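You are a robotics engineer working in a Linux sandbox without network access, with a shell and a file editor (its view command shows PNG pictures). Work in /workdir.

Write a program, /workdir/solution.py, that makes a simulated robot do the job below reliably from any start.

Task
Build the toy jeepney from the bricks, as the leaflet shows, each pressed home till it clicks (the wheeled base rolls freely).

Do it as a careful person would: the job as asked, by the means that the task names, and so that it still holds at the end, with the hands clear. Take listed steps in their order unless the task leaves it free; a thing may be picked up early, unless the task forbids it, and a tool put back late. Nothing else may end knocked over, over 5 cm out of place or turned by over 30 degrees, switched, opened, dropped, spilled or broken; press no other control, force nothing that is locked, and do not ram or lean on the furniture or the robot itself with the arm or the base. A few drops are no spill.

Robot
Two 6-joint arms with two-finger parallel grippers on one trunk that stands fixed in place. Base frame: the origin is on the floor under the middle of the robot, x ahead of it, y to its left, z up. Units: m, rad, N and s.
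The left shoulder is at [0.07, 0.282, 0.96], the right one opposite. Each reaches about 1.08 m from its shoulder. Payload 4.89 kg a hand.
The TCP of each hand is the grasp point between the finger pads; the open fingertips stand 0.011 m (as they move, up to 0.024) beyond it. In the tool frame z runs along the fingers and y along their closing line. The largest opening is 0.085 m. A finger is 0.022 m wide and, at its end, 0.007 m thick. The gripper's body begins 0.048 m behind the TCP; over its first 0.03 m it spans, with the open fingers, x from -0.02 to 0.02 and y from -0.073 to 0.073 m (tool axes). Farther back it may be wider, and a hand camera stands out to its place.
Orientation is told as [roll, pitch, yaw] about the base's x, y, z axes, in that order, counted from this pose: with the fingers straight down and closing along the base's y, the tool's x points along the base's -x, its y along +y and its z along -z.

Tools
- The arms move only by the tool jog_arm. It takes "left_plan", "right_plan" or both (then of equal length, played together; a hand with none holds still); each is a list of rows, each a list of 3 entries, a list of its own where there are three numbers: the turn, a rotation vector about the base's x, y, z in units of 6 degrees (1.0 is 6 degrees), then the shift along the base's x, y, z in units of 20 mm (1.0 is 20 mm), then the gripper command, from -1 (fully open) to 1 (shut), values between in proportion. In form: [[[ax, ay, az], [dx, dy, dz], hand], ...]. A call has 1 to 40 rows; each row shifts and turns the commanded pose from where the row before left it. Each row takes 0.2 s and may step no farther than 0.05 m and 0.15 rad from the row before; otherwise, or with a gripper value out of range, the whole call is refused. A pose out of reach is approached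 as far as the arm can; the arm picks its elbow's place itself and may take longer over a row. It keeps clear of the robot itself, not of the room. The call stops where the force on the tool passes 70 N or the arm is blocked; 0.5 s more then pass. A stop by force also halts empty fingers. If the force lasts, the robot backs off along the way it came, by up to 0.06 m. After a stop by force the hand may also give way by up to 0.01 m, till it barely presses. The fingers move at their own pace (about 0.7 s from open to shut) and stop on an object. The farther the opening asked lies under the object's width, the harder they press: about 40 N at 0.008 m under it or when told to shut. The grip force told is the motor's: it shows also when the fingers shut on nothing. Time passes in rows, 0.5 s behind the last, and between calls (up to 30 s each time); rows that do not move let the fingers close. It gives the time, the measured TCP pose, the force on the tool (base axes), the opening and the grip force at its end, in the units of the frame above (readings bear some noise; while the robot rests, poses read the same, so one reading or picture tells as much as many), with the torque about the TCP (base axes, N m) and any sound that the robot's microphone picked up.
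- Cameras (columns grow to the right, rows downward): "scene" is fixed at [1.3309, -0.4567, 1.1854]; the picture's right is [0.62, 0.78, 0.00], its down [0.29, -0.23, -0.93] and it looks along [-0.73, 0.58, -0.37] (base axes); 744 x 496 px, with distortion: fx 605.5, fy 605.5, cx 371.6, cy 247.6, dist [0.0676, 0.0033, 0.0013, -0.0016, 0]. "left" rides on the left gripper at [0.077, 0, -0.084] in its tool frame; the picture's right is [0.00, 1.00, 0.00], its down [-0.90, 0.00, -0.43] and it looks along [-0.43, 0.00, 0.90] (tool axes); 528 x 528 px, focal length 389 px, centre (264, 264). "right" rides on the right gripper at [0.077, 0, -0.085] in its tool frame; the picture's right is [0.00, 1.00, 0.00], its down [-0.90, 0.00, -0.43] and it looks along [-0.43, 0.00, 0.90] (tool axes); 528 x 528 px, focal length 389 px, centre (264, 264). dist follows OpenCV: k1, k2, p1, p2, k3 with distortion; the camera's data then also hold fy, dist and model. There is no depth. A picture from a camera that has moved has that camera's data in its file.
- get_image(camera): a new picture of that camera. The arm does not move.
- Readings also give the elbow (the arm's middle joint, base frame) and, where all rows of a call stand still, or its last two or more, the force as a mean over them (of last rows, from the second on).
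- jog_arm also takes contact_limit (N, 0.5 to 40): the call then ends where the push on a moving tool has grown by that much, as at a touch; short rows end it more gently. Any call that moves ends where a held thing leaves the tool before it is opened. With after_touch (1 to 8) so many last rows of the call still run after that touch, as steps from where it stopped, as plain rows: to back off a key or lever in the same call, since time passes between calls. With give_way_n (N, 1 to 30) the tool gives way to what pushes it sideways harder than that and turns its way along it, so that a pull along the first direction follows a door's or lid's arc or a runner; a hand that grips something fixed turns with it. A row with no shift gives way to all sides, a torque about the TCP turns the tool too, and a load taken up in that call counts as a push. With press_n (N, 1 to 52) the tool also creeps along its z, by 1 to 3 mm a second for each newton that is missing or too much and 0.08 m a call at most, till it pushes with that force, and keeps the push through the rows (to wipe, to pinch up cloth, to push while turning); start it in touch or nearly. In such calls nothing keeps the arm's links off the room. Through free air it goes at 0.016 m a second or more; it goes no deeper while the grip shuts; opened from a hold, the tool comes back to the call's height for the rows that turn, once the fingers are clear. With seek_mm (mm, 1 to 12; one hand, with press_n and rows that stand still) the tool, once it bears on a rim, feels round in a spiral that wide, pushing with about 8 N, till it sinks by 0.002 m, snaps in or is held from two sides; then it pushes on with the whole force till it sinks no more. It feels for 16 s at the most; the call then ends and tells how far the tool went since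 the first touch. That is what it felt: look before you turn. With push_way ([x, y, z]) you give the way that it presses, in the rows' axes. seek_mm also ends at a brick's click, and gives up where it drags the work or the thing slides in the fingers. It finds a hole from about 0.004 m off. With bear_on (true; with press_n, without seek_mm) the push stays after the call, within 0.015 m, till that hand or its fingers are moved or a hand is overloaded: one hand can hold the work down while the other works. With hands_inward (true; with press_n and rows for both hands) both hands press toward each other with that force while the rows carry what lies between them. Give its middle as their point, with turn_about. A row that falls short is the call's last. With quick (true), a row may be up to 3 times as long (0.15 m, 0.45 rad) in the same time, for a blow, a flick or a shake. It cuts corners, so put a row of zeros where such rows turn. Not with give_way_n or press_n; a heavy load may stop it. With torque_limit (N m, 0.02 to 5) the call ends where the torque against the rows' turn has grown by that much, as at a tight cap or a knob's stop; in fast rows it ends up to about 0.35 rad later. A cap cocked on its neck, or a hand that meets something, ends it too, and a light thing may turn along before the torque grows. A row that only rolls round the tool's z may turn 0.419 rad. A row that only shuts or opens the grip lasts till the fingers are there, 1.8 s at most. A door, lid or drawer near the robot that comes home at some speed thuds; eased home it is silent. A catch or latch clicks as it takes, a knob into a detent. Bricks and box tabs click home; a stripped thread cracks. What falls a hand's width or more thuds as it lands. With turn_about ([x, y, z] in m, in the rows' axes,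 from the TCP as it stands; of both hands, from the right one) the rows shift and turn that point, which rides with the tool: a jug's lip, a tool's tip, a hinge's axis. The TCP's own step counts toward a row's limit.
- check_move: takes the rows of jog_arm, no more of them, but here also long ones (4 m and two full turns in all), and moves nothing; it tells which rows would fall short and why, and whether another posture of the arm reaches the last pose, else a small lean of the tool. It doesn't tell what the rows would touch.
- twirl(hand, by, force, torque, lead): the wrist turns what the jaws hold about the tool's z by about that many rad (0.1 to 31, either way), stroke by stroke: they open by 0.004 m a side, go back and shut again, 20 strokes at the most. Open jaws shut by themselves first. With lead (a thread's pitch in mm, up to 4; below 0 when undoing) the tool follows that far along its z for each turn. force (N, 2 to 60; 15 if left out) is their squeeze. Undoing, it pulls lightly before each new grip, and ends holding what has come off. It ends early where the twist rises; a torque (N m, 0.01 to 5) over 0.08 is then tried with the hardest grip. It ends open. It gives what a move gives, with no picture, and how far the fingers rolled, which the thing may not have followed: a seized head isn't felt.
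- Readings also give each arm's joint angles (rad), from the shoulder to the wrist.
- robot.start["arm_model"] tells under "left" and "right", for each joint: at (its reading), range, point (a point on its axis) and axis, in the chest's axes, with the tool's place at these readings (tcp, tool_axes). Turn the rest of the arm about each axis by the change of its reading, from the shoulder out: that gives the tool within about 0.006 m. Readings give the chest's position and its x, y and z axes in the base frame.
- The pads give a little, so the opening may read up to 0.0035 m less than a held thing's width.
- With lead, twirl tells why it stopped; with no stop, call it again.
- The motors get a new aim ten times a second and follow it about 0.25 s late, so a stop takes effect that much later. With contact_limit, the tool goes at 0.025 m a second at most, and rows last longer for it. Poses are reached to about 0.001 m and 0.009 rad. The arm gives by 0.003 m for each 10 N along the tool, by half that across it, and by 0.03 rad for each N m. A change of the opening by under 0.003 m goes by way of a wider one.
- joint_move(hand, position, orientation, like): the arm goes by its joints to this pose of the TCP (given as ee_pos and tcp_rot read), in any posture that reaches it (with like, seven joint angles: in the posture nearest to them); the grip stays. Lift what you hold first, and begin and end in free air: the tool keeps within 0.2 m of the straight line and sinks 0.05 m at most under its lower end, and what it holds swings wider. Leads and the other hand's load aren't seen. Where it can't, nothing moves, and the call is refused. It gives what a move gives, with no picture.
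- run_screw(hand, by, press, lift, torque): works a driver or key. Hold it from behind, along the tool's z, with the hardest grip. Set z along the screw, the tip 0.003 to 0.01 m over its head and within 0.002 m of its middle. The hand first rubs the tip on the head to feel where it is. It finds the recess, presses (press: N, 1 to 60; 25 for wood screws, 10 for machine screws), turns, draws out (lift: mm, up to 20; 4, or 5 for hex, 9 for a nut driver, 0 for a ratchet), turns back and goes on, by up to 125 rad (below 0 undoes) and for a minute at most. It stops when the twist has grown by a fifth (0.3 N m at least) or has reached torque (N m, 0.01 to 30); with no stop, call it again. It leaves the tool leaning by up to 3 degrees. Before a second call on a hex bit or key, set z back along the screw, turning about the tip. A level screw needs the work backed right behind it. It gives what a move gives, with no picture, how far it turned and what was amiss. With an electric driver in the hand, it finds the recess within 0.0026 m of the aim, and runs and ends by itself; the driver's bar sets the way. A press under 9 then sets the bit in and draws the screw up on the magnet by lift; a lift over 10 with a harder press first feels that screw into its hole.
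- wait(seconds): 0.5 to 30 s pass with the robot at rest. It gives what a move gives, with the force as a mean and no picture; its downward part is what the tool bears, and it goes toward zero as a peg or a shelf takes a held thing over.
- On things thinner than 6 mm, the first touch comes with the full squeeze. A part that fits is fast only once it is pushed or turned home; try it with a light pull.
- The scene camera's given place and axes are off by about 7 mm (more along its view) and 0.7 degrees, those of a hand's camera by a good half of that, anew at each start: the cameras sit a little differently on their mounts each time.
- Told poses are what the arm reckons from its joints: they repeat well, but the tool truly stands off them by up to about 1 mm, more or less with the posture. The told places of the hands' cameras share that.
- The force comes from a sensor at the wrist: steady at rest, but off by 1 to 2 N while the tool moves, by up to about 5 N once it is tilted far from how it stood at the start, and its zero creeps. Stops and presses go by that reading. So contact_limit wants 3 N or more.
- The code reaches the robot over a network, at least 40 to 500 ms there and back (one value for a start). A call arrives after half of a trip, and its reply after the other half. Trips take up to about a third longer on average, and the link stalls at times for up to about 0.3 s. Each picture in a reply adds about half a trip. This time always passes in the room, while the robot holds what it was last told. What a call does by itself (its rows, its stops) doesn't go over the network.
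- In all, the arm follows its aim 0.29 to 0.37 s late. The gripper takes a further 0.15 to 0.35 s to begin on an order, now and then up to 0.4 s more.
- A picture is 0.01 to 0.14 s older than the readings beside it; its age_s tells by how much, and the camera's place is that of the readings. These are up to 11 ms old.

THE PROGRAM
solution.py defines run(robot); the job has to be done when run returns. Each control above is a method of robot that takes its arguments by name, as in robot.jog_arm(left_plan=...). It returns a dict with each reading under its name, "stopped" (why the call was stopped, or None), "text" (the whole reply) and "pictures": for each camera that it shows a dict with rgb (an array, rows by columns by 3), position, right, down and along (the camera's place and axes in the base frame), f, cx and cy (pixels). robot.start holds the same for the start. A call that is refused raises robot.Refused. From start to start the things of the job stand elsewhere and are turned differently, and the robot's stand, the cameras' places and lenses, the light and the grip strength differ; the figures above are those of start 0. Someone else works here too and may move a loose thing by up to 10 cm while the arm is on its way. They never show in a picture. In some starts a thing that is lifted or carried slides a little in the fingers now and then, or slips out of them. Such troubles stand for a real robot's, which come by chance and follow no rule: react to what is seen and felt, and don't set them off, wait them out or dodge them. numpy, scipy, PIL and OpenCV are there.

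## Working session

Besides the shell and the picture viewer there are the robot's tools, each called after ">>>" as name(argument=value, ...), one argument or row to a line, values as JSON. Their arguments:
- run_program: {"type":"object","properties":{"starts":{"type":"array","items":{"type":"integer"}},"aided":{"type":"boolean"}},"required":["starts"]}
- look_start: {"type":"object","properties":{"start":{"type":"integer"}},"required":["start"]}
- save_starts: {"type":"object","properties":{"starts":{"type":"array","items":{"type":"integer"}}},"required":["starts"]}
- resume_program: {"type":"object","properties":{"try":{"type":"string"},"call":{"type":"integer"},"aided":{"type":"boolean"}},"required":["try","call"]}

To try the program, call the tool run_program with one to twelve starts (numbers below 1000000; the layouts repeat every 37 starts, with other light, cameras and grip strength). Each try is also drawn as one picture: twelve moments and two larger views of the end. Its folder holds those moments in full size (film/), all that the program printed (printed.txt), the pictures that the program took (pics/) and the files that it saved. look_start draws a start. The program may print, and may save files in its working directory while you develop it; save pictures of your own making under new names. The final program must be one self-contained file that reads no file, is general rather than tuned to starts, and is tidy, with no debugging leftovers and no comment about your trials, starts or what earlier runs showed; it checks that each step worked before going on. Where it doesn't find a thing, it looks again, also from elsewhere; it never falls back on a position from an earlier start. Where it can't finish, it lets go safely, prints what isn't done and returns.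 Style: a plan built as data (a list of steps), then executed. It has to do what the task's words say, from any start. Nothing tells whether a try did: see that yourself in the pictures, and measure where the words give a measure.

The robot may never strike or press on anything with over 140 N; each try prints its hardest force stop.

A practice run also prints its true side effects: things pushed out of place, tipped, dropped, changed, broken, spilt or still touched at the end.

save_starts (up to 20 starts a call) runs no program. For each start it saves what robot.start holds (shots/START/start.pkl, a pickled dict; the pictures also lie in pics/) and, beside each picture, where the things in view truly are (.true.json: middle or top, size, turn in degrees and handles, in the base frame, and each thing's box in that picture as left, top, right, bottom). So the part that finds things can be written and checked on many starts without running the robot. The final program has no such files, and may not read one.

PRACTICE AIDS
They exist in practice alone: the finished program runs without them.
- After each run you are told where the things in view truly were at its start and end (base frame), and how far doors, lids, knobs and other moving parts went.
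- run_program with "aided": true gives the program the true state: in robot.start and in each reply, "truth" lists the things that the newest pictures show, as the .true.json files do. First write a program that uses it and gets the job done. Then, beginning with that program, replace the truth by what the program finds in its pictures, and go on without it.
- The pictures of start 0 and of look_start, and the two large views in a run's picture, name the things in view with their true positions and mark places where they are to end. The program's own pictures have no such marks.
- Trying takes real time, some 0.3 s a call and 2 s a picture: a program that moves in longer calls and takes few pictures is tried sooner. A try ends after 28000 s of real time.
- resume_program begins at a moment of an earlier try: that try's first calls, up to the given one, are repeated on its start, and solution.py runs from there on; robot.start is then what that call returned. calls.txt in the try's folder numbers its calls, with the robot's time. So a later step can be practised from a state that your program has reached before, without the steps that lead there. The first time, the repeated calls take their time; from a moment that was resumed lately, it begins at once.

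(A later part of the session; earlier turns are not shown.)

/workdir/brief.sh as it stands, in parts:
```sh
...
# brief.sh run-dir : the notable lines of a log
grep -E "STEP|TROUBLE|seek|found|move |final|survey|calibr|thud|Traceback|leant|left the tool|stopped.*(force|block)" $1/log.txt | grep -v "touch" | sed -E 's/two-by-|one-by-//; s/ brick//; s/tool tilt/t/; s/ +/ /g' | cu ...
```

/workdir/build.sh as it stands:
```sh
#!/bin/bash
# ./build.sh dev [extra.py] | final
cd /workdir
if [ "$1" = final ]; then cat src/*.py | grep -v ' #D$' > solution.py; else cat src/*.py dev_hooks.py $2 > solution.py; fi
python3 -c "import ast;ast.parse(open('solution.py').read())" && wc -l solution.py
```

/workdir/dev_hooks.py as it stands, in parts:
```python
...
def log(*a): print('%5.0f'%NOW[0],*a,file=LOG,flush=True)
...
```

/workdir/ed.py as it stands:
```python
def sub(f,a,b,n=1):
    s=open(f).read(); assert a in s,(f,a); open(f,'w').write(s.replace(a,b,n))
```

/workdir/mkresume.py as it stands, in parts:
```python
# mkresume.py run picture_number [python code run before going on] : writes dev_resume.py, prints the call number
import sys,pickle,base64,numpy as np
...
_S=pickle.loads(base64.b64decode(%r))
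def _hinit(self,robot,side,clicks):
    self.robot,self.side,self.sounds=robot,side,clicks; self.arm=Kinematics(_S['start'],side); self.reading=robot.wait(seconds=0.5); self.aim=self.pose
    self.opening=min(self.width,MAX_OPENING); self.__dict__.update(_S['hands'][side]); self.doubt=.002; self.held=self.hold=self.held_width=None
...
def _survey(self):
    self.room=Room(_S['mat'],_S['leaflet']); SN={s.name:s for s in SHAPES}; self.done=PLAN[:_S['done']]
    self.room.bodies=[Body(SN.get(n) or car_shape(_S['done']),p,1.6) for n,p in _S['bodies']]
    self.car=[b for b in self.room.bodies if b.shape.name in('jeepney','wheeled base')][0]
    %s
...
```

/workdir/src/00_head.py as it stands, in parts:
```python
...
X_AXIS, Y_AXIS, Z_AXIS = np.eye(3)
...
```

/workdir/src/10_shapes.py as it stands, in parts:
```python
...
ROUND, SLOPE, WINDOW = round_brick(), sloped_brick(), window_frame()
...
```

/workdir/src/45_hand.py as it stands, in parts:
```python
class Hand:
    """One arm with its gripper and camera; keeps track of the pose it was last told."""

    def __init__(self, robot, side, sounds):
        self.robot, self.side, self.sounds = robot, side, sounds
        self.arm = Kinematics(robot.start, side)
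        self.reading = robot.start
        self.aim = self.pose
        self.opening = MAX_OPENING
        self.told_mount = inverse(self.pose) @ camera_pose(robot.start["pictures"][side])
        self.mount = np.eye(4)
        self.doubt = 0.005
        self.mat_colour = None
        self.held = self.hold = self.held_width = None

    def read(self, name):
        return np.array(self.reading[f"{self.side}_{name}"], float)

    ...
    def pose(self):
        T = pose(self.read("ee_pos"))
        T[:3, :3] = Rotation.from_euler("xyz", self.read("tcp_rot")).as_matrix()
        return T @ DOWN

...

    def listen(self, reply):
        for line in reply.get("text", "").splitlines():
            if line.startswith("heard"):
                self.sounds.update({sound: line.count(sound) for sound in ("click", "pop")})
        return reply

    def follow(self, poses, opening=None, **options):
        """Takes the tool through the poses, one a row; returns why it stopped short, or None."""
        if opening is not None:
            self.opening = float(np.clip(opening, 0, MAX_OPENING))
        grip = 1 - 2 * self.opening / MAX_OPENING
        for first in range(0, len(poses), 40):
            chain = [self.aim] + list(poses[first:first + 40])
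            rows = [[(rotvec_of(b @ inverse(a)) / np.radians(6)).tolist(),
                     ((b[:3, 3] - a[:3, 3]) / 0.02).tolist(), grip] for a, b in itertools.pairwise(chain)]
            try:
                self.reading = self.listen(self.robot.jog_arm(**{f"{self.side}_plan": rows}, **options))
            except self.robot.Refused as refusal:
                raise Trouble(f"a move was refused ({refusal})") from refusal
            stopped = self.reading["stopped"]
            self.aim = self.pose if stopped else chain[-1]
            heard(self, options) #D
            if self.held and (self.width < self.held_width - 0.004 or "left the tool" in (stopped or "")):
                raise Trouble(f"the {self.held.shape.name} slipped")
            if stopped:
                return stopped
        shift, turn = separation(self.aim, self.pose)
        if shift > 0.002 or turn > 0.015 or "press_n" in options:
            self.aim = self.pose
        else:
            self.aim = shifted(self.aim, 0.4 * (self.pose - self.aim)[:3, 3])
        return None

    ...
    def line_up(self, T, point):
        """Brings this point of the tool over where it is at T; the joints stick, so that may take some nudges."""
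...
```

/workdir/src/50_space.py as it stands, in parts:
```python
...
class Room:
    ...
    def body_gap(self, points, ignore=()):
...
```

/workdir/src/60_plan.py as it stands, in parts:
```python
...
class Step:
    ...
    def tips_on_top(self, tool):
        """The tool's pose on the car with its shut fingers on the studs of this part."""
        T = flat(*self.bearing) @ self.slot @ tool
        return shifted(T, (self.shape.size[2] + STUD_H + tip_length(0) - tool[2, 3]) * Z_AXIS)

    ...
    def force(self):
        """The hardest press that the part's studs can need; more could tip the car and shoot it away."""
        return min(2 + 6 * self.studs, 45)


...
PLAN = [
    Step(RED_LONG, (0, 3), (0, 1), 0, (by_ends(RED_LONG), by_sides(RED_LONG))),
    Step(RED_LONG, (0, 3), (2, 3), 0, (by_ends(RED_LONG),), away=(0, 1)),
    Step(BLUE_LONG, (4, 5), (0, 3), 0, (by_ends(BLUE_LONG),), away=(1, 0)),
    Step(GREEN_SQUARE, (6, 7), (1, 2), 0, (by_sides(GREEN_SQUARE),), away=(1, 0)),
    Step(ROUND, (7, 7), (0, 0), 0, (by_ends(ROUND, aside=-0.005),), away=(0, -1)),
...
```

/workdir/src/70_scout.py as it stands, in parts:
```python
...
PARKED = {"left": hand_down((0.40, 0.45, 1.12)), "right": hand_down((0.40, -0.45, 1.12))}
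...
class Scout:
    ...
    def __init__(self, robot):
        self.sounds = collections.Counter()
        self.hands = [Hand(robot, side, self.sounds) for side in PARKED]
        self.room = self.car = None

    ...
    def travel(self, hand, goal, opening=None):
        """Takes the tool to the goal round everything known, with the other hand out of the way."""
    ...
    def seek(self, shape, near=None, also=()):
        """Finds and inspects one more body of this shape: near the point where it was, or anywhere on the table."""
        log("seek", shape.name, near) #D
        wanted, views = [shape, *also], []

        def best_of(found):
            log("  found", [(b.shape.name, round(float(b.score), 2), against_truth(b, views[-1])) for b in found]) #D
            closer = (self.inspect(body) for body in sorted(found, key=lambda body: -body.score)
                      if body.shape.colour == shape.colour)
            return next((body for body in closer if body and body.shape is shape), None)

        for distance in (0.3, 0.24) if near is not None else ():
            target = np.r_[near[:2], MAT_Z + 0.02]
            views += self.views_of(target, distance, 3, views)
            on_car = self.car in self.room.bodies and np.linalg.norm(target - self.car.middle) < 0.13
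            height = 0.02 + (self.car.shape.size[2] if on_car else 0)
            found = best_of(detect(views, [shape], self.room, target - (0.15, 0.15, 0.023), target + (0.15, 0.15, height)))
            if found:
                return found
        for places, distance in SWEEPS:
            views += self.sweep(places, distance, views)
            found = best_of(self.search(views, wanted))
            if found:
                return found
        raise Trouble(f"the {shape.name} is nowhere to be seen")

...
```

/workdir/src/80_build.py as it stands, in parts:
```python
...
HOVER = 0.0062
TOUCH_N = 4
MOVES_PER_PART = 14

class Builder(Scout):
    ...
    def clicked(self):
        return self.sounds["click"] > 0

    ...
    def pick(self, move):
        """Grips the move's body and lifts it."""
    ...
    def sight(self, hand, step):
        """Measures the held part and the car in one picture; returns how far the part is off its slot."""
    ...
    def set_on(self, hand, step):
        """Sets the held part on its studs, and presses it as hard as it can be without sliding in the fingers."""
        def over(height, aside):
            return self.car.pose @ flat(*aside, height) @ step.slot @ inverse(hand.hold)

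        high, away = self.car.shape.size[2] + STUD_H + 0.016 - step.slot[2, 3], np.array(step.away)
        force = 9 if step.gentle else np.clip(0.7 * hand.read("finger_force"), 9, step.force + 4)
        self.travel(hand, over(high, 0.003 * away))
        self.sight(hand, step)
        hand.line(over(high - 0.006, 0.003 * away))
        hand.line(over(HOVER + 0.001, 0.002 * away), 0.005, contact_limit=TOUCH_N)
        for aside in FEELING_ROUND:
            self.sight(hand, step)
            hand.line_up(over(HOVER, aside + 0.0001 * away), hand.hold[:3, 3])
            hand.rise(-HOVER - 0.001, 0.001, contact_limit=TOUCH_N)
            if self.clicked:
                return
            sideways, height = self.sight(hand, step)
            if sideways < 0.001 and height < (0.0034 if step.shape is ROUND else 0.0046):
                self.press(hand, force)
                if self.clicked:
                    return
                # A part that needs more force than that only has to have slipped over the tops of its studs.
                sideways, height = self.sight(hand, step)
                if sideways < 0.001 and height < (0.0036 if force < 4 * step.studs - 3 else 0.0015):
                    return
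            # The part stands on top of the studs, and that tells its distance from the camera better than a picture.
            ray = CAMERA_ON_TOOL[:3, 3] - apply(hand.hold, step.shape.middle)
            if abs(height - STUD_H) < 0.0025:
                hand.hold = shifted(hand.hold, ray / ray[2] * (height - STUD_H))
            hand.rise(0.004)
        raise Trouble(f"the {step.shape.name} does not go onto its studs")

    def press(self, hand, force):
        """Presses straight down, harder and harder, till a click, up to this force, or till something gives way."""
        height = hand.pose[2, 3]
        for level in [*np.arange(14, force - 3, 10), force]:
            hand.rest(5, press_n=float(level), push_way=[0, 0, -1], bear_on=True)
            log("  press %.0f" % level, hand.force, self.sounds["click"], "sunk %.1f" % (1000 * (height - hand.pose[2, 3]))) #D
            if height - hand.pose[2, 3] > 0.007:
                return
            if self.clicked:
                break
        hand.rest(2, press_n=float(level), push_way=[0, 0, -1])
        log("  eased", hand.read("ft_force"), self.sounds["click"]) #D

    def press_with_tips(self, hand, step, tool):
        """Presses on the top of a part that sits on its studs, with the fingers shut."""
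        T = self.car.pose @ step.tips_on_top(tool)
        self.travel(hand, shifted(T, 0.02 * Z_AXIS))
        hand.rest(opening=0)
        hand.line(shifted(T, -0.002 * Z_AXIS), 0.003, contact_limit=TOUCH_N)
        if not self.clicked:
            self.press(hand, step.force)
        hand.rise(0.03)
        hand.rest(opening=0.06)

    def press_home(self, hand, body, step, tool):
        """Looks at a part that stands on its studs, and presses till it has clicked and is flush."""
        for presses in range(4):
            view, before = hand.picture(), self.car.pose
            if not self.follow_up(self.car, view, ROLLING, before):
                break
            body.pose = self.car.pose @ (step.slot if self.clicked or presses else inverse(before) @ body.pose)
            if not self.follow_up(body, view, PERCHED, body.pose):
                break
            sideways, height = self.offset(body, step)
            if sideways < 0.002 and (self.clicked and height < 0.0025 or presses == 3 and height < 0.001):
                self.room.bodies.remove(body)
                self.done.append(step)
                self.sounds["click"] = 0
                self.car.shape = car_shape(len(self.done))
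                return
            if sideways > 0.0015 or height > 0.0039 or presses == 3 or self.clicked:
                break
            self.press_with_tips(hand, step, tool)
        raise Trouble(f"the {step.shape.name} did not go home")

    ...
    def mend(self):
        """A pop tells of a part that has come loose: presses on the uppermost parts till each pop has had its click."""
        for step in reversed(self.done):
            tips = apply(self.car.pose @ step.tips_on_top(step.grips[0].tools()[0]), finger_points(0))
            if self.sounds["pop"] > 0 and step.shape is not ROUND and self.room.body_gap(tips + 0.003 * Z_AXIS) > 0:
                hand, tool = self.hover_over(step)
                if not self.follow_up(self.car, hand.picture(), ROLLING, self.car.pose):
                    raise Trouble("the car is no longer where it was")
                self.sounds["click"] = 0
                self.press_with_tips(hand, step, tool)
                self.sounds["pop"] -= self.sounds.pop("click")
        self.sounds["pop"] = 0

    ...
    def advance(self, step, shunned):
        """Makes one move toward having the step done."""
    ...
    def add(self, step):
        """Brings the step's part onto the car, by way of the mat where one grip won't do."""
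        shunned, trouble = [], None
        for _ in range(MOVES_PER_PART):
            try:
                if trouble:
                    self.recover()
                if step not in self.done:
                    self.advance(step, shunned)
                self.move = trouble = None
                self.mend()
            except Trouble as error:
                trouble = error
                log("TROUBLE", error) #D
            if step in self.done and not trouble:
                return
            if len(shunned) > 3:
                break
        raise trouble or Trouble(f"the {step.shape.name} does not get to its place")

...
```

```bash
cd /workdir && python3 - <<'E'
exec(open('ed.py').read())
f='src/45_hand.py'
sub(f,'''class Hand:''','''class Ears:
    """Counts the parts that sit fast: each clicks as it goes home, and pops if it comes loose again."""

    def __init__(self):
        self.count = 0

    def listen(self, reply):
        for line in reply.get("text", "").splitlines():
            if line.startswith("heard"):
                self.count += line.count("click") - line.count("pop")
        return reply


class Hand:''')
sub(f,"""    def __init__(self, robot, side, sounds):
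        self.robot, self.side, self.sounds = robot, side, sounds
""","""    def __init__(self, robot, side, ears):
        self.robot, self.side, self.ears = robot, side, ears
""")
sub(f,"""    def listen(self, reply):
        for line in reply.get("text", "").splitlines():
            if line.startswith("heard"):
                self.sounds.update({sound: line.count(sound) for sound in ("click", "pop")})
        return reply

""","")
s=open(f).read().replace("self.listen(","self.ears.listen("); open(f,'w').write(s)
s=open('dev_hooks.py').read().replace("self.listen(","self.ears.listen("); open('dev_hooks.py','w').write(s)
f='src/70_scout.py'
sub(f,"""        self.sounds = collections.Counter()
        self.hands = [Hand(robot, side, self.sounds) for side in PARKED]
""","""        self.ears = Ears()
        self.hands = [Hand(robot, side, self.ears) for side in PARKED]
""")
f='src/80_build.py'
sub(f,'''        return self.sounds["click"] > 0''','''        """Whether the part of the present step has clicked home."""
        return self.ears.count > len(self.done)''')
sub(f,'''            self.sight(hand, step)
            hand.line_up(over(HOVER''','''            if self.sight(hand, step)[1] < 0.0012 or self.clicked:
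                return
            hand.line_up(over(HOVER''')
sub(f,'''                if sideways < 0.001 and height < (0.0036 if''','''                if self.clicked or sideways < 0.001 and height < (0.0036 if''')
sub(f,'''        height = hand.pose[2, 3]
        for level''','''        height, count = hand.pose[2, 3], self.ears.count
        for level''')
sub(f,'''            if self.clicked:
                break
''','''            if self.ears.count > count:
                break
''')
sub(f,'''    def press_with_tips(self, hand, step, tool):''','''    def press_with_tips(self, hand, step, tool, force):''')
sub(f,'''        T = self.car.pose @ step.tips_on_top(tool)
        self.travel(''','''        T, count = self.car.pose @ step.tips_on_top(tool), self.ears.count
        self.travel(''')
sub(f,'''        if not self.clicked:
            self.press(hand, step.force)''','''        if self.ears.count <= count:
            self.press(hand, force)''')
sub(f,'''                self.sounds["click"] = 0
                self.car.shape''','''                self.car.shape''')
sub(f,'''            self.press_with_tips(hand, step, tool)
        raise''','''            self.press_with_tips(hand, step, tool, step.force * (1 + 0.07 * presses))
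        raise''')
sub(f,'''if self.sounds["pop"] > 0 and step.shape is not ROUND and self.room.body_gap(tips + 0.003 * Z_AXIS) > 0:''','''if (self.ears.count < len(self.done) and step.shape is not ROUND
                    and self.room.body_gap(tips + 0.003 * Z_AXIS) > 0):''')
sub(f,'''                self.sounds["click"] = 0
                self.press_with_tips(hand, step, tool)
                self.sounds["pop"] -= self.sounds.pop("click")
        self.sounds["pop"] = 0
''','''                log("mend", step.shape.name, self.ears.count) #D
                self.press_with_tips(hand, step, tool, step.force)
        self.ears.count = max(self.ears.count, len(self.done))
''')
sub(f,'''"""A pop tells of a part that has come loose: presses on the uppermost parts till each pop has had its click."""''','''"""Where a click is lacking, as after a pop, presses on the uppermost parts till it has come."""''')
sub(f,'''        self.sounds["click"] = 0
        self.pick(move)''','''        self.ears.count = len(self.done)
        self.pick(move)''')
sub(f,'''                if step not in self.done:
                    self.advance(step, shunned)
                self.move = trouble = None
                self.mend()
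''','''                self.mend()
                if step in self.done:
                    return
                self.advance(step, shunned)
                self.move = trouble = None
''')
sub(f,'''            if step in self.done and not trouble:
                return
''','')
s=open(f).read().replace('self.sounds["click"]','self.ears.count'); open(f,'w').write(s)
sub(f,"MOVES_PER_PART = 14","MOVES_PER_PART = 16")
sub('src/60_plan.py',"return min(2 + 6 * self.studs, 45)","return 8 if self.studs == 1 else 26 if self.studs <= 4 else 45")
sub('mkresume.py',"self.robot,self.side,self.sounds=robot,side,clicks","self.robot,self.side,self.ears=robot,side,clicks")
sub('mkresume.py',"self.done=PLAN[:_S['done']]","self.done=PLAN[:_S['done']]; self.ears.count=_S['done']")
E
sed -i 's/Traceback|leant/Traceback|pop|mend|leant/' brief.sh; ./build.sh dev; sed -n '/def set_on/,/def missing/p;/def add/,/def doubtful/p' src/80_build.py; grep -n "STEP" runs/022_start0/log.txt | head -0; python3 mkresume.py runs/022_start0 133
```

```text
2130 solution.py
    def set_on(self, hand, step):
        """Sets the held part on its studs, and presses it as hard as it can be without sliding in the fingers."""
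        def over(height, aside):
            return self.car.pose @ flat(*aside, height) @ step.slot @ inverse(hand.hold)

        high, away = self.car.shape.size[2] + STUD_H + 0.016 - step.slot[2, 3], np.array(step.away)
        force = 9 if step.gentle else np.clip(0.7 * hand.read("finger_force"), 9, step.force + 4)
        self.travel(hand, over(high, 0.003 * away))
        self.sight(hand, step)
        hand.line(over(high - 0.006, 0.003 * away))
        hand.line(over(HOVER + 0.001, 0.002 * away), 0.005, contact_limit=TOUCH_N)
        for aside in FEELING_ROUND:
            if self.sight(hand, step)[1] < 0.0012 or self.clicked:
                return
            hand.line_up(over(HOVER, aside + 0.0001 * away), hand.hold[:3, 3])
            hand.rise(-HOVER - 0.001, 0.001, contact_limit=TOUCH_N)
            if self.clicked:
                return
            sideways, height = self.sight(hand, step)
            if sideways < 0.001 and height < (0.0034 if step.shape is ROUND else 0.0046):
                self.press(hand, force)
                if self.clicked:
                    return
                # A part that needs more force than that only has to have slipped over the tops of its studs.
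                sideways, height = self.sight(hand, step)
                if self.clicked or sideways < 0.001 and height < (0.0036 if force < 4 * step.studs - 3 else 0.0015):
                    return
            # The part stands on top of the studs, and that tells its distance from the camera better than a picture.
            ray = CAMERA_ON_TOOL[:3, 3] - apply(hand.hold, step.shape.middle)
            if abs(height - STUD_H) < 0.0025:
                hand.hold = shifted(hand.hold, ray / ray[2] * (height - STUD_H))
            hand.rise(0.004)
        raise Trouble(f"the {step.shape.name} does not go onto its studs")

    def press(self, hand, force):
        """Presses straight down, harder and harder, till a click, up to this force, or till something gives way."""
        height, count = hand.pose[2, 3], self.ears.count
        for level in [*np.arange(14, force - 3, 10), force]:
            hand.rest(5, press_n=float(level), push_way=[0, 0, -1], bear_on=True)
            log("  press %.0f" % level, hand.force, self.ears.count, "sunk %.1f" % (1000 * (height - hand.pose[2, 3]))) #D
            if height - hand.pose[2, 3] > 0.007:
                return
            if self.ears.count > count:
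                break
        hand.rest(2, press_n=float(level), push_way=[0, 0, -1])
        log("  eased", hand.read("ft_force"), self.ears.count) #D

    def press_with_tips(self, hand, step, tool, force):
        """Presses on the top of a part that sits on its studs, with the fingers shut."""
        T, count = self.car.pose @ step.tips_on_top(tool), self.ears.count
        self.travel(hand, shifted(T, 0.02 * Z_AXIS))
        hand.rest(opening=0)
        hand.line(shifted(T, -0.002 * Z_AXIS), 0.003, contact_limit=TOUCH_N)
        if self.ears.count <= count:
            self.press(hand, force)
        hand.rise(0.03)
        hand.rest(opening=0.06)

    def press_home(self, hand, body, step, tool):
        """Looks at a part that stands on its studs, and presses till it has clicked and is flush."""
        for presses in range(4):
            view, before = hand.picture(), self.car.pose
            if not self.follow_up(self.car, view, ROLLING, before):
                break
            body.pose = self.car.pose @ (step.slot if self.clicked or presses else inverse(before) @ body.pose)
            if not self.follow_up(body, view, PERCHED, body.pose):
                break
            sideways, height = self.offset(body, step)
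            if sideways < 0.002 and (self.clicked and height < 0.0025 or presses == 3 and height < 0.001):
                self.room.bodies.remove(body)
                self.done.append(step)
                self.car.shape = car_shape(len(self.done))
                return
            if sideways > 0.0015 or height > 0.0039 or presses == 3 or self.clicked:
                break
            self.press_with_tips(hand, step, tool, step.force * (1 + 0.07 * presses))
        raise Trouble(f"the {step.shape.name} did not go home")

    def hover_over(self, step):
        """Takes a hand to over the step's place, ready to look and press; returns the hand and its tool pose."""
        mounts = Planner(self.room, self.hands, self.car).mounts(step, self.car.pose)
        if not mounts:
            raise Trouble(f"no hand reaches the place of the {step.shape.name}")
        hand, tool, _, _ = min(mounts, key=lambda mount: mount[3])
        self.travel(hand, shifted(self.car.pose @ step.slot @ tool, 0.045 * Z_AXIS), 0.06)
        return hand, tool

    def mend(self):
        """Where a click is lacking, as after a pop, presses on the uppermost parts till it has come."""
        for step in reversed(self.done):
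            tips = apply(self.car.pose @ step.tips_on_top(step.grips[0].tools()[0]), finger_points(0))
            if (self.ears.count < len(self.done) and step.shape is not ROUND
                    and self.room.body_gap(tips + 0.003 * Z_AXIS) > 0):
                hand, tool = self.hover_over(step)
                if not self.follow_up(self.car, hand.picture(), ROLLING, self.car.pose):
                    raise Trouble("the car is no longer where it was")
                log("mend", step.shape.name, self.ears.count) #D
                self.press_with_tips(hand, step, tool, step.force)
        self.ears.count = max(self.ears.count, len(self.done))

    def missing(self):
    def add(self, step):
        """Brings the step's part onto the car, by way of the mat where one grip won't do."""
        shunned, trouble = [], None
        for _ in range(MOVES_PER_PART):
            try:
                if trouble:
                    self.recover()
                self.mend()
                if step in self.done:
                    return
                self.advance(step, shunned)
                self.move = trouble = None
            except Trouble as error:
                trouble = error
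                log("TROUBLE", error) #D
            if len(shunned) > 3:
                break
        raise trouble or Trouble(f"the {step.shape.name} does not get to its place")

    def doubtful_steps(self):
call 424 done 10 held None
```

```bash
cd /workdir && python3 mkresume.py runs/022_start0 138 "self.ears.count=9" && cp dev_resume.py dev_resume_b.py && python3 mkresume.py runs/022_start0 133 && echo "
_adv=Builder.advance; _n=[0]
def _advance(self,step,sh):
    _n[0]+=1
    if _n[0]>1: raise KeyError('stop here')
    _adv(self,step,sh)
Builder.advance=_advance" >> dev_resume.py && ./build.sh dev dev_resume.py
```

```text
call 443 done 10 held None
call 424 done 10 held None
2153 solution.py
```

>>> resume_program(
  try="022_start0",
  call=424,
  aided=true,
)

```text
start 0: the program ran to its end; ended at 932 s after 32 calls; force stops 0; side effects: none; picture: runs/023_start0/film.png
truly, at the start (base frame, m): dark grey wheeled base middle [0.624, 0.081, 0.747], turned 71.0 degrees; red two-by-four brick middle [0.731, 0.01, 0.741], turned 92.0 degrees; red two-by-four brick middle [0.878, 0.062, 0.741], turned -94.0 degrees; blue two-by-four brick middle [0.699, 0.265, 0.741], turned -92.0 degrees; green two-by-two brick middle [0.519, 0.217, 0.741], turned -17.0 degrees; yellow round brick middle [0.749, 0.234, 0.741], turned -106.0 degrees; yellow round brick middle [1.042, 0.145, 0.732], turned 131.0 degrees; green two-by-two sloped brick middle [0.322, 0.073, 0.732], turned 105.0 degrees; white one-by-four window frame middle [0.913, 0.185, 0.75], turned 175.0 degrees; white one-by-four window frame middle [0.397, 0.0, 0.75], turned 13.0 degrees; white one-by-four window frame middle [0.423, 0.296, 0.75], turned -179.0 degrees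; yellow two-by-six building plate middle [0.489, 0.064, 0.734], turned -5.0 degrees; yellow two-by-six building plate middle [0.738, 0.16, 0.734], turned 106.0 degrees; orange two-by-two brick middle [0.583, 0.227, 0.741], turned 90.0 degrees; red one-by-two brick middle [0.447, 0.258, 0.741], turned 108.0 degrees; jeepney leaflet middle [0.664, 0.431, 0.853], turned 2.0 degrees
truly, at the end (base frame, m): dark grey wheeled base middle [0.722, 0.192, 0.747], turned 70.0 degrees; red two-by-four brick middle [0.726, 0.156, 0.773], turned 70.0 degrees; red two-by-four brick middle [0.696, 0.167, 0.773], turned -111.0 degrees; blue two-by-four brick middle [0.728, 0.207, 0.773], turned 160.0 degrees; green two-by-two brick middle [0.739, 0.237, 0.773], turned -110.0 degrees; yellow round brick middle [0.764, 0.236, 0.773], turned -112.0 degrees; yellow round brick middle [0.719, 0.253, 0.773], turned 122.0 degrees; green two-by-two sloped brick middle [0.739, 0.237, 0.792], turned 69.0 degrees; white one-by-four window frame middle [0.731, 0.214, 0.802], turned -20.0 degrees; white one-by-four window frame middle [0.733, 0.154, 0.802], turned 70.0 degrees; white one-by-four window frame middle [0.689, 0.17, 0.802], turned 69.0 degrees; yellow two-by-six building plate middle [0.489, 0.064, 0.734], turned -5.0 degrees; yellow two-by-six building plate middle [0.683, 0.045, 0.734], turned -107.0 degrees; orange two-by-two brick middle [0.583, 0.227, 0.741], turned 90.0 degrees; red one-by-two brick middle [0.447, 0.258, 0.741], turned 108.0 degrees; jeepney leaflet middle [0.664, 0.431, 0.853], turned 2.0 degrees
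truly, parts that move: toy wheel turns from 0 (shut) to 360 (open) degrees: -0 at the start, -8.7 to 11.2 on the way, 10.4 at the end
                         ~~~~^^^^^^^^^^^
  File "solution.py", line 2048, in add
    self.advance(step, shunned)
    ~~~~~~~~~~~~^^^^^^^^^^^^^^^
  File "solution.py", line 2151, in _advance
    if _n[0]>1: raise KeyError('stop here')
                ^^^^^^^^^^^^^^^^^^^^^^^^^^^
KeyError: 'stop here'

done 10 cpu 30
```

```bash
cd /workdir; r=$(ls -d runs/* | tail -1); echo $r; grep -v STEP $r/log.txt | cut -c1-170 | head -30; cp dev_resume_b.py dev_resume.py; echo "
_add2=Builder.add
def _add3(self,step):
    if len(self.done)>10: raise KeyError('stop here')
    _add2(self,step)
Builder.add=_add3" >> dev_resume.py; ./build.sh dev dev_resume.py
```

```text
runs/023_start0
  848 inspect 1 yellow two-by-six plate [1.82, 1.82] err [-0.4 -0.2  0.1] tilt 180
  848   offset [   2.2  -50.1  -79.  -179.9   -5.4    0.1] side 84.5 high -79.0
  866 inspect 3 jeepney [1.66, 1.66] err [-0.5 -0.2 -0. ] tilt 0
  866 move jeepney right [721.4 191.9 728.8   0.    0.   69.5] tool tilt 0
  883    track 4 jeepney 0.71 [ 0.1 -0.1  0.2 -0.1  0.  -0.1] 
  887   down [-0.1 -0.  -0.4 -0.1  0.3 -0.1]
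  889   width 63.5 of 63.5 10.6
  890    track 5 jeepney 0.59 [ 0.1  0.1 -0.2  0.2 -0.2  0. ] err [ 0.4 -0.6  0.4] tilt 0
  896    track 6 jeepney 0.59 [ 0.2  0.6 -0.   0.7 -0.2  0.1] err [-0.3  0.4 -0.3] tilt 0
  904     > stopped in row 13 (right hand): touch w 63.5
  904   set down [-0.2 -0.7 -0.4 -0.3  0.2 -0.1]
  920 inspect 8 jeepney [1.57, 1.57] err [ 0.3 -0.1  0.1] tilt 0
  932 Traceback (most recent call last):
  File "solution.py", line 2127, in run
    try: _run(robot)
         ~~~~^^^^^^^
  File "solution.py", line 2084, in run
    builder.add(step)
    ~~~~~~~~~~~^^^^^^
  File "solution.py", line 2145, in <lambda>
    Builder.add=lambda self,step: step in self.done or _add(self,step)
                                                       ~~~~^^^^^^^^^^^
  File "solution.py", line 2048, in add
    self.advance(step, shunned)
    ~~~~~~~~~~~~^^^^^^^^^^^^^^^
  File "solution.py", line 2151, in _advance
    if _n[0]>1: raise KeyError('stop here')
                ^^^^^^^^^^^^^^^^^^^^^^^^^^^
KeyError: 'stop here'

2152 solution.py
```

>>> resume_program(
  try="022_start0",
  call=443,
  aided=true,
)

```text
start 0: the program ran to its end; ended at 1108 s after 100 calls; force stops 0; side effects: none; picture: runs/024_start0/film.png
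truly, at the start (base frame, m): dark grey wheeled base middle [0.624, 0.081, 0.747], turned 71.0 degrees; red two-by-four brick middle [0.731, 0.01, 0.741], turned 92.0 degrees; red two-by-four brick middle [0.878, 0.062, 0.741], turned -94.0 degrees; blue two-by-four brick middle [0.699, 0.265, 0.741], turned -92.0 degrees; green two-by-two brick middle [0.519, 0.217, 0.741], turned -17.0 degrees; yellow round brick middle [0.749, 0.234, 0.741], turned -106.0 degrees; yellow round brick middle [1.042, 0.145, 0.732], turned 131.0 degrees; green two-by-two sloped brick middle [0.322, 0.073, 0.732], turned 105.0 degrees; white one-by-four window frame middle [0.913, 0.185, 0.75], turned 175.0 degrees; white one-by-four window frame middle [0.397, 0.0, 0.75], turned 13.0 degrees; white one-by-four window frame middle [0.423, 0.296, 0.75], turned -179.0 degrees; yellow two-by-six building plate middle [0.489, 0.064, 0.734], turned -5.0 degrees; yellow two-by-six building plate middle [0.738, 0.16, 0.734], turned 106.0 degrees; orange two-by-two brick middle [0.583, 0.227, 0.741], turned 90.0 degrees; red one-by-two brick middle [0.447, 0.258, 0.741], turned 108.0 degrees; jeepney leaflet middle [0.664, 0.431, 0.853], turned 2.0 degrees
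truly, at the end (base frame, m): dark grey wheeled base middle [0.722, 0.193, 0.747], turned 70.0 degrees; red two-by-four brick middle [0.726, 0.158, 0.773], turned 70.0 degrees; red two-by-four brick middle [0.696, 0.169, 0.773], turned -110.0 degrees; blue two-by-four brick middle [0.728, 0.208, 0.773], turned 160.0 degrees; green two-by-two brick middle [0.739, 0.238, 0.773], turned -110.0 degrees; yellow round brick middle [0.764, 0.237, 0.773], turned -112.0 degrees; green two-by-two sloped brick middle [0.739, 0.238, 0.792], turned 69.0 degrees; white one-by-four window frame middle [0.731, 0.216, 0.802], turned -20.0 degrees; white one-by-four window frame middle [0.734, 0.155, 0.801], turned 70.0 degrees; white one-by-four window frame middle [0.689, 0.171, 0.802], turned 70.0 degrees; yellow two-by-six building plate middle [0.49, 0.064, 0.734], turned -5.0 degrees; yellow two-by-six building plate middle [0.732, 0.172, 0.824], turned -110.0 degrees; orange two-by-two brick middle [0.584, 0.227, 0.741], turned 90.0 degrees; red one-by-two brick middle [0.448, 0.258, 0.741], turned 108.0 degrees; jeepney leaflet middle [0.664, 0.431, 0.853], turned 2.0 degrees
truly, parts that move: toy wheel turns from 0 (shut) to 360 (open) degrees: -7.2 at the start, -9.1 to 12.5 on the way, -1.2 at the end; toy wheel turns from 0 (shut) to 360 (open) degrees: -5.8 at the start, -5.8 to -4.8 on the way, -4.8 at the end; toy wheel turns from 0 (shut) to 360 (open) degrees: -1.2 at the start, -2.7 to -1.2 on the way, -2.3 at the end; toy wheel turns from 0 (shut) to 360 (open) degrees: -0.5 at the start, -0.5 to -0.3 on the way, -0.3 at the end; toy wheel turns from 0 (shut) to 360 (open) degrees: -4.4 at the start, -4.4 to -4.4 on the way, -4.4 at the end; toy wheel turns from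 0 (shut) to 360 (open) degrees: -5.7 at the start, -5.7 to -5.3 on the way, -5.5 at the end
n
    try: _run(robot)
         ~~~~^^^^^^^
  File "solution.py", line 2084, in run
    builder.add(step)
    ~~~~~~~~~~~^^^^^^
  File "solution.py", line 2150, in _add3
    if len(self.done)>10: raise KeyError('stop here')
                          ^^^^^^^^^^^^^^^^^^^^^^^^^^^
KeyError: 'stop here'

done 11 cpu 48
```

```bash
cd /workdir; r=$(ls -d runs/* | tail -1); echo $r; grep -v STEP $r/log.txt | cut -c1-150 | head -36; tail -2 $r/log.txt; ./build.sh dev
```

```text
runs/024_start0
  895    track 0 jeepney 0.56 [ 0.6  0.1 -0.4  0.  -0.2  0.2] err [ 0.5 -0.5  0.2] tilt 0
  895 mend white window frame 9
  906     > stopped in row 9 (left hand): touch w 0.0
  908   press 14 [-3.2  0.3 11.7] 9 sunk 0.1
  910   press 26 [-5.6  1.6 24.1] 9 sunk 0.3
  911   eased [-5.9  2.  26.2] 9
  918    track 1 jeepney 0.59 [ 0.7  0.1 -0.3  0.  -0.  -0.2] err [-0.4  0.2 -0.1] tilt 0
  918 mend white window frame 9
  928     > stopped in row 9 (left hand): touch w 0.0
  929   press 14 [-2.6  0.9 12.2] 9 sunk 0.1
  931     > heard: pop w 0.0
  931   press 26 [-5.6  2.1 24.2] 8 sunk 0.4
  932   eased [-3.2  1.9 23.8] 8
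  937    track 2 jeepney 0.59 [ 0.2 -0.3  0.1  0.  -0.1  0.1] err [-0.   0.3  0. ] tilt 0
  937 mend white window frame 8
  950     > stopped in row 9 (left hand): touch w 0.0
  952     > heard: click w 0.0
  952   press 14 [-0.5  0.4 11.2] 9 sunk 0.2
  953   eased [-1.   0.6 14.7] 9
  962 inspect 4 yellow two-by-six plate [1.8, 1.8] err [-0.3 -0.2  0.2] tilt 180
  962   offset [-136.8    0.5  -78.6  179.7    5.4   -0.1] side 137.9 high -78.6
  962 move yellow two-by-six plate left [619.6  75.  776.7  48.4  80.3 -48.4] tool tilt 50
  970    track 5 plate 0.94 [ 0.  -0.3 -0.2 -0.   0.   0. ] 
  974   down [ 0.5  0.2 -0.   0.1  0.1 -0.2]
  976   width 31.6 of 31.5 39.8
  978    track 6 plate 0.86 [ 0.1 -0.1 -0.1  0.   0.2 -0.1] 
  982    track 7 plate 0.88 [ 0.   0.   0.3 -0.  -0.1 -0. ] 
  987     > stopped in row 12 (left hand): touch w 31.6
  987   set down [-0.5  0.8  0.2 -0.1 -0.   0.2]
  996 inspect 9 yellow two-by-six plate [1.63, 0.86] err [ 0.1 -0.  -0.3] tilt 90
  996   offset [-130.5   69.4  -41.9   98.4   44.1  -98.7] side 190.0 high -41.9
  996 move yellow two-by-six plate right [581.2 132.3 729.   -0.    0.  -62.2] tool tilt 56
 1007    track 10 plate 0.71 [ 0.   0.1 -0.1  0.  -0.   0. ] 
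 1011   down [ 0.   0.3  0.6  0.1 -0.  -0.1]
 1014   width 31.6 of 31.5 40.1
 1015    track 11 plate 0.79 [-0.  -0.   0.1  0.1 -0.1  0.1] 
KeyError: 'stop here'

2130 solution.py
```

```bash
cd /workdir && grep -v STEP runs/024_start0/log.txt | tail -60 | cut -c1-220; wc -l src/*.py
```

```text
  953   eased [-1.   0.6 14.7] 9
  962 inspect 4 yellow two-by-six plate [1.8, 1.8] err [-0.3 -0.2  0.2] tilt 180
  962   offset [-136.8    0.5  -78.6  179.7    5.4   -0.1] side 137.9 high -78.6
  962 move yellow two-by-six plate left [619.6  75.  776.7  48.4  80.3 -48.4] tool tilt 50
  970    track 5 plate 0.94 [ 0.  -0.3 -0.2 -0.   0.   0. ] 
  974   down [ 0.5  0.2 -0.   0.1  0.1 -0.2]
  976   width 31.6 of 31.5 39.8
  978    track 6 plate 0.86 [ 0.1 -0.1 -0.1  0.   0.2 -0.1] 
  982    track 7 plate 0.88 [ 0.   0.   0.3 -0.  -0.1 -0. ] 
  987     > stopped in row 12 (left hand): touch w 31.6
  987   set down [-0.5  0.8  0.2 -0.1 -0.   0.2]
  996 inspect 9 yellow two-by-six plate [1.63, 0.86] err [ 0.1 -0.  -0.3] tilt 90
  996   offset [-130.5   69.4  -41.9   98.4   44.1  -98.7] side 190.0 high -41.9
  996 move yellow two-by-six plate right [581.2 132.3 729.   -0.    0.  -62.2] tool tilt 56
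 1007    track 10 plate 0.71 [ 0.   0.1 -0.1  0.  -0.   0. ] 
 1011   down [ 0.   0.3  0.6  0.1 -0.  -0.1]
 1014   width 31.6 of 31.5 40.1
 1015    track 11 plate 0.79 [-0.  -0.   0.1  0.1 -0.1  0.1] 
 1019    track 12 plate 0.80 [-0.1  0.   0.   0.   0.1  0. ] 
 1024     > stopped in row 12 (right hand): touch w 31.6
 1024   set down [-0.2 -0.4  0.2  0.  -0.   0.2]
 1039 inspect 14 yellow two-by-six plate [1.7, 1.7] err [-0.2  0.   0.3] tilt 0
 1039   offset [ -91.1  126.6  -90.    -0.2   -0.2 -131.8] side 167.4 high -90.0
 1039 move yellow two-by-six plate left direct tool tilt 0
 1047    track 15 plate 0.76 [-0.1  0.1  0.1  0.  -0.  -0.1] 
 1052   lined up [-0.1, -0.27, -0.0] tol 0.32
 1055     > stopped in row 11 (left hand): touch w 29.6
 1055   down [-0.3 -0.4  0.8 -0.1  0.1 -0.2]
 1057   width 25.2 of 25.2 38.8
 1058    track 16 plate 0.73 [-0.2 -0.1 -0.3  0.1  0.2 -0.1] 
 1065    track 17 plate 0.75 [-0.1  0.1  0.2  0.  -0.  -0. ] 
 1065    track 17 jeepney 0.55 [-0.1 -0.3  0.  -0.2  0.  -0.1] err [0.2 0.2 0. ] tilt 0
 1065   offset [ 0.1 -0.1 19.7  0.3 -0.2  0.2] side 0.3 high 19.7
 1073    track 18 plate 0.74 [-0.  -0.   0.1  0.   0.   0. ] 
 1073    track 18 jeepney 0.56 [-0.1 -0.3  0.1 -0.1  0.  -0. ] err [0.3 0.  0.1] tilt 0
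 1073   offset [-0.  -0.4  7.6  0.  -0.   0.1] side 0.5 high 7.6
 1083   lined up [0.27, -0.26, 0.0] tol 0.43
 1085     > stopped in row 6 (left hand): touch w 25.2
 1085    track 19 plate 0.74 [-0.  0.  0.  0.  0.  0.] 
 1085    track 19 jeepney 0.57 [ 0.3 -0.1  0.1 -0.1 -0.1  0.1] err [0.4 0.2 0.2] tilt 0
 1085   offset [-0.   0.1  3.5  0.1  0.1  0.1] side 0.2 high 3.5
 1092   press 14 [-3.6  0.8 12. ] 10 sunk 0.5
 1094     > heard: click w 25.2
 1094   press 24 [-5.3  2.2 20. ] 11 sunk 3.4
 1095   eased [-6.6  3.1 23.5] 11
 1099    track 20 jeepney 0.58 [-0.2 -0.1 -0.   0.1 -0.   0.2] err [ 0.5 -0.   0.1] tilt 0
 1099    track 20 plate 0.76 [-0.2  0.   0.6 -0.   0.4  0.1] 
 1099   offset [-0.2  0.   0.6 -0.   0.4  0.1] side 0.2 high 0.6
 1108 Traceback (most recent call last):
  File "solution.py", line 2127, in run
    try: _run(robot)
         ~~~~^^^^^^^
  File "solution.py", line 2084, in run
    builder.add(step)
    ~~~~~~~~~~~^^^^^^
  File "solution.py", line 2150, in _add3
    if len(self.done)>10: raise KeyError('stop here')
                          ^^^^^^^^^^^^^^^^^^^^^^^^^^^
KeyError: 'stop here'

   118 src/00_head.py
   196 src/10_shapes.py
    33 src/18_colour.py
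    97 src/20_view.py
   164 src/25_fit.py
    68 src/30_room.py
   104 src/40_arm.py
   101 src/45_hand.py
   122 src/50_space.py
   196 src/55_find.py
    96 src/60_plan.py
   256 src/65_grasp.py
   176 src/70_scout.py
   349 src/80_build.py
    16 src/90_run.py
  2092 total
```

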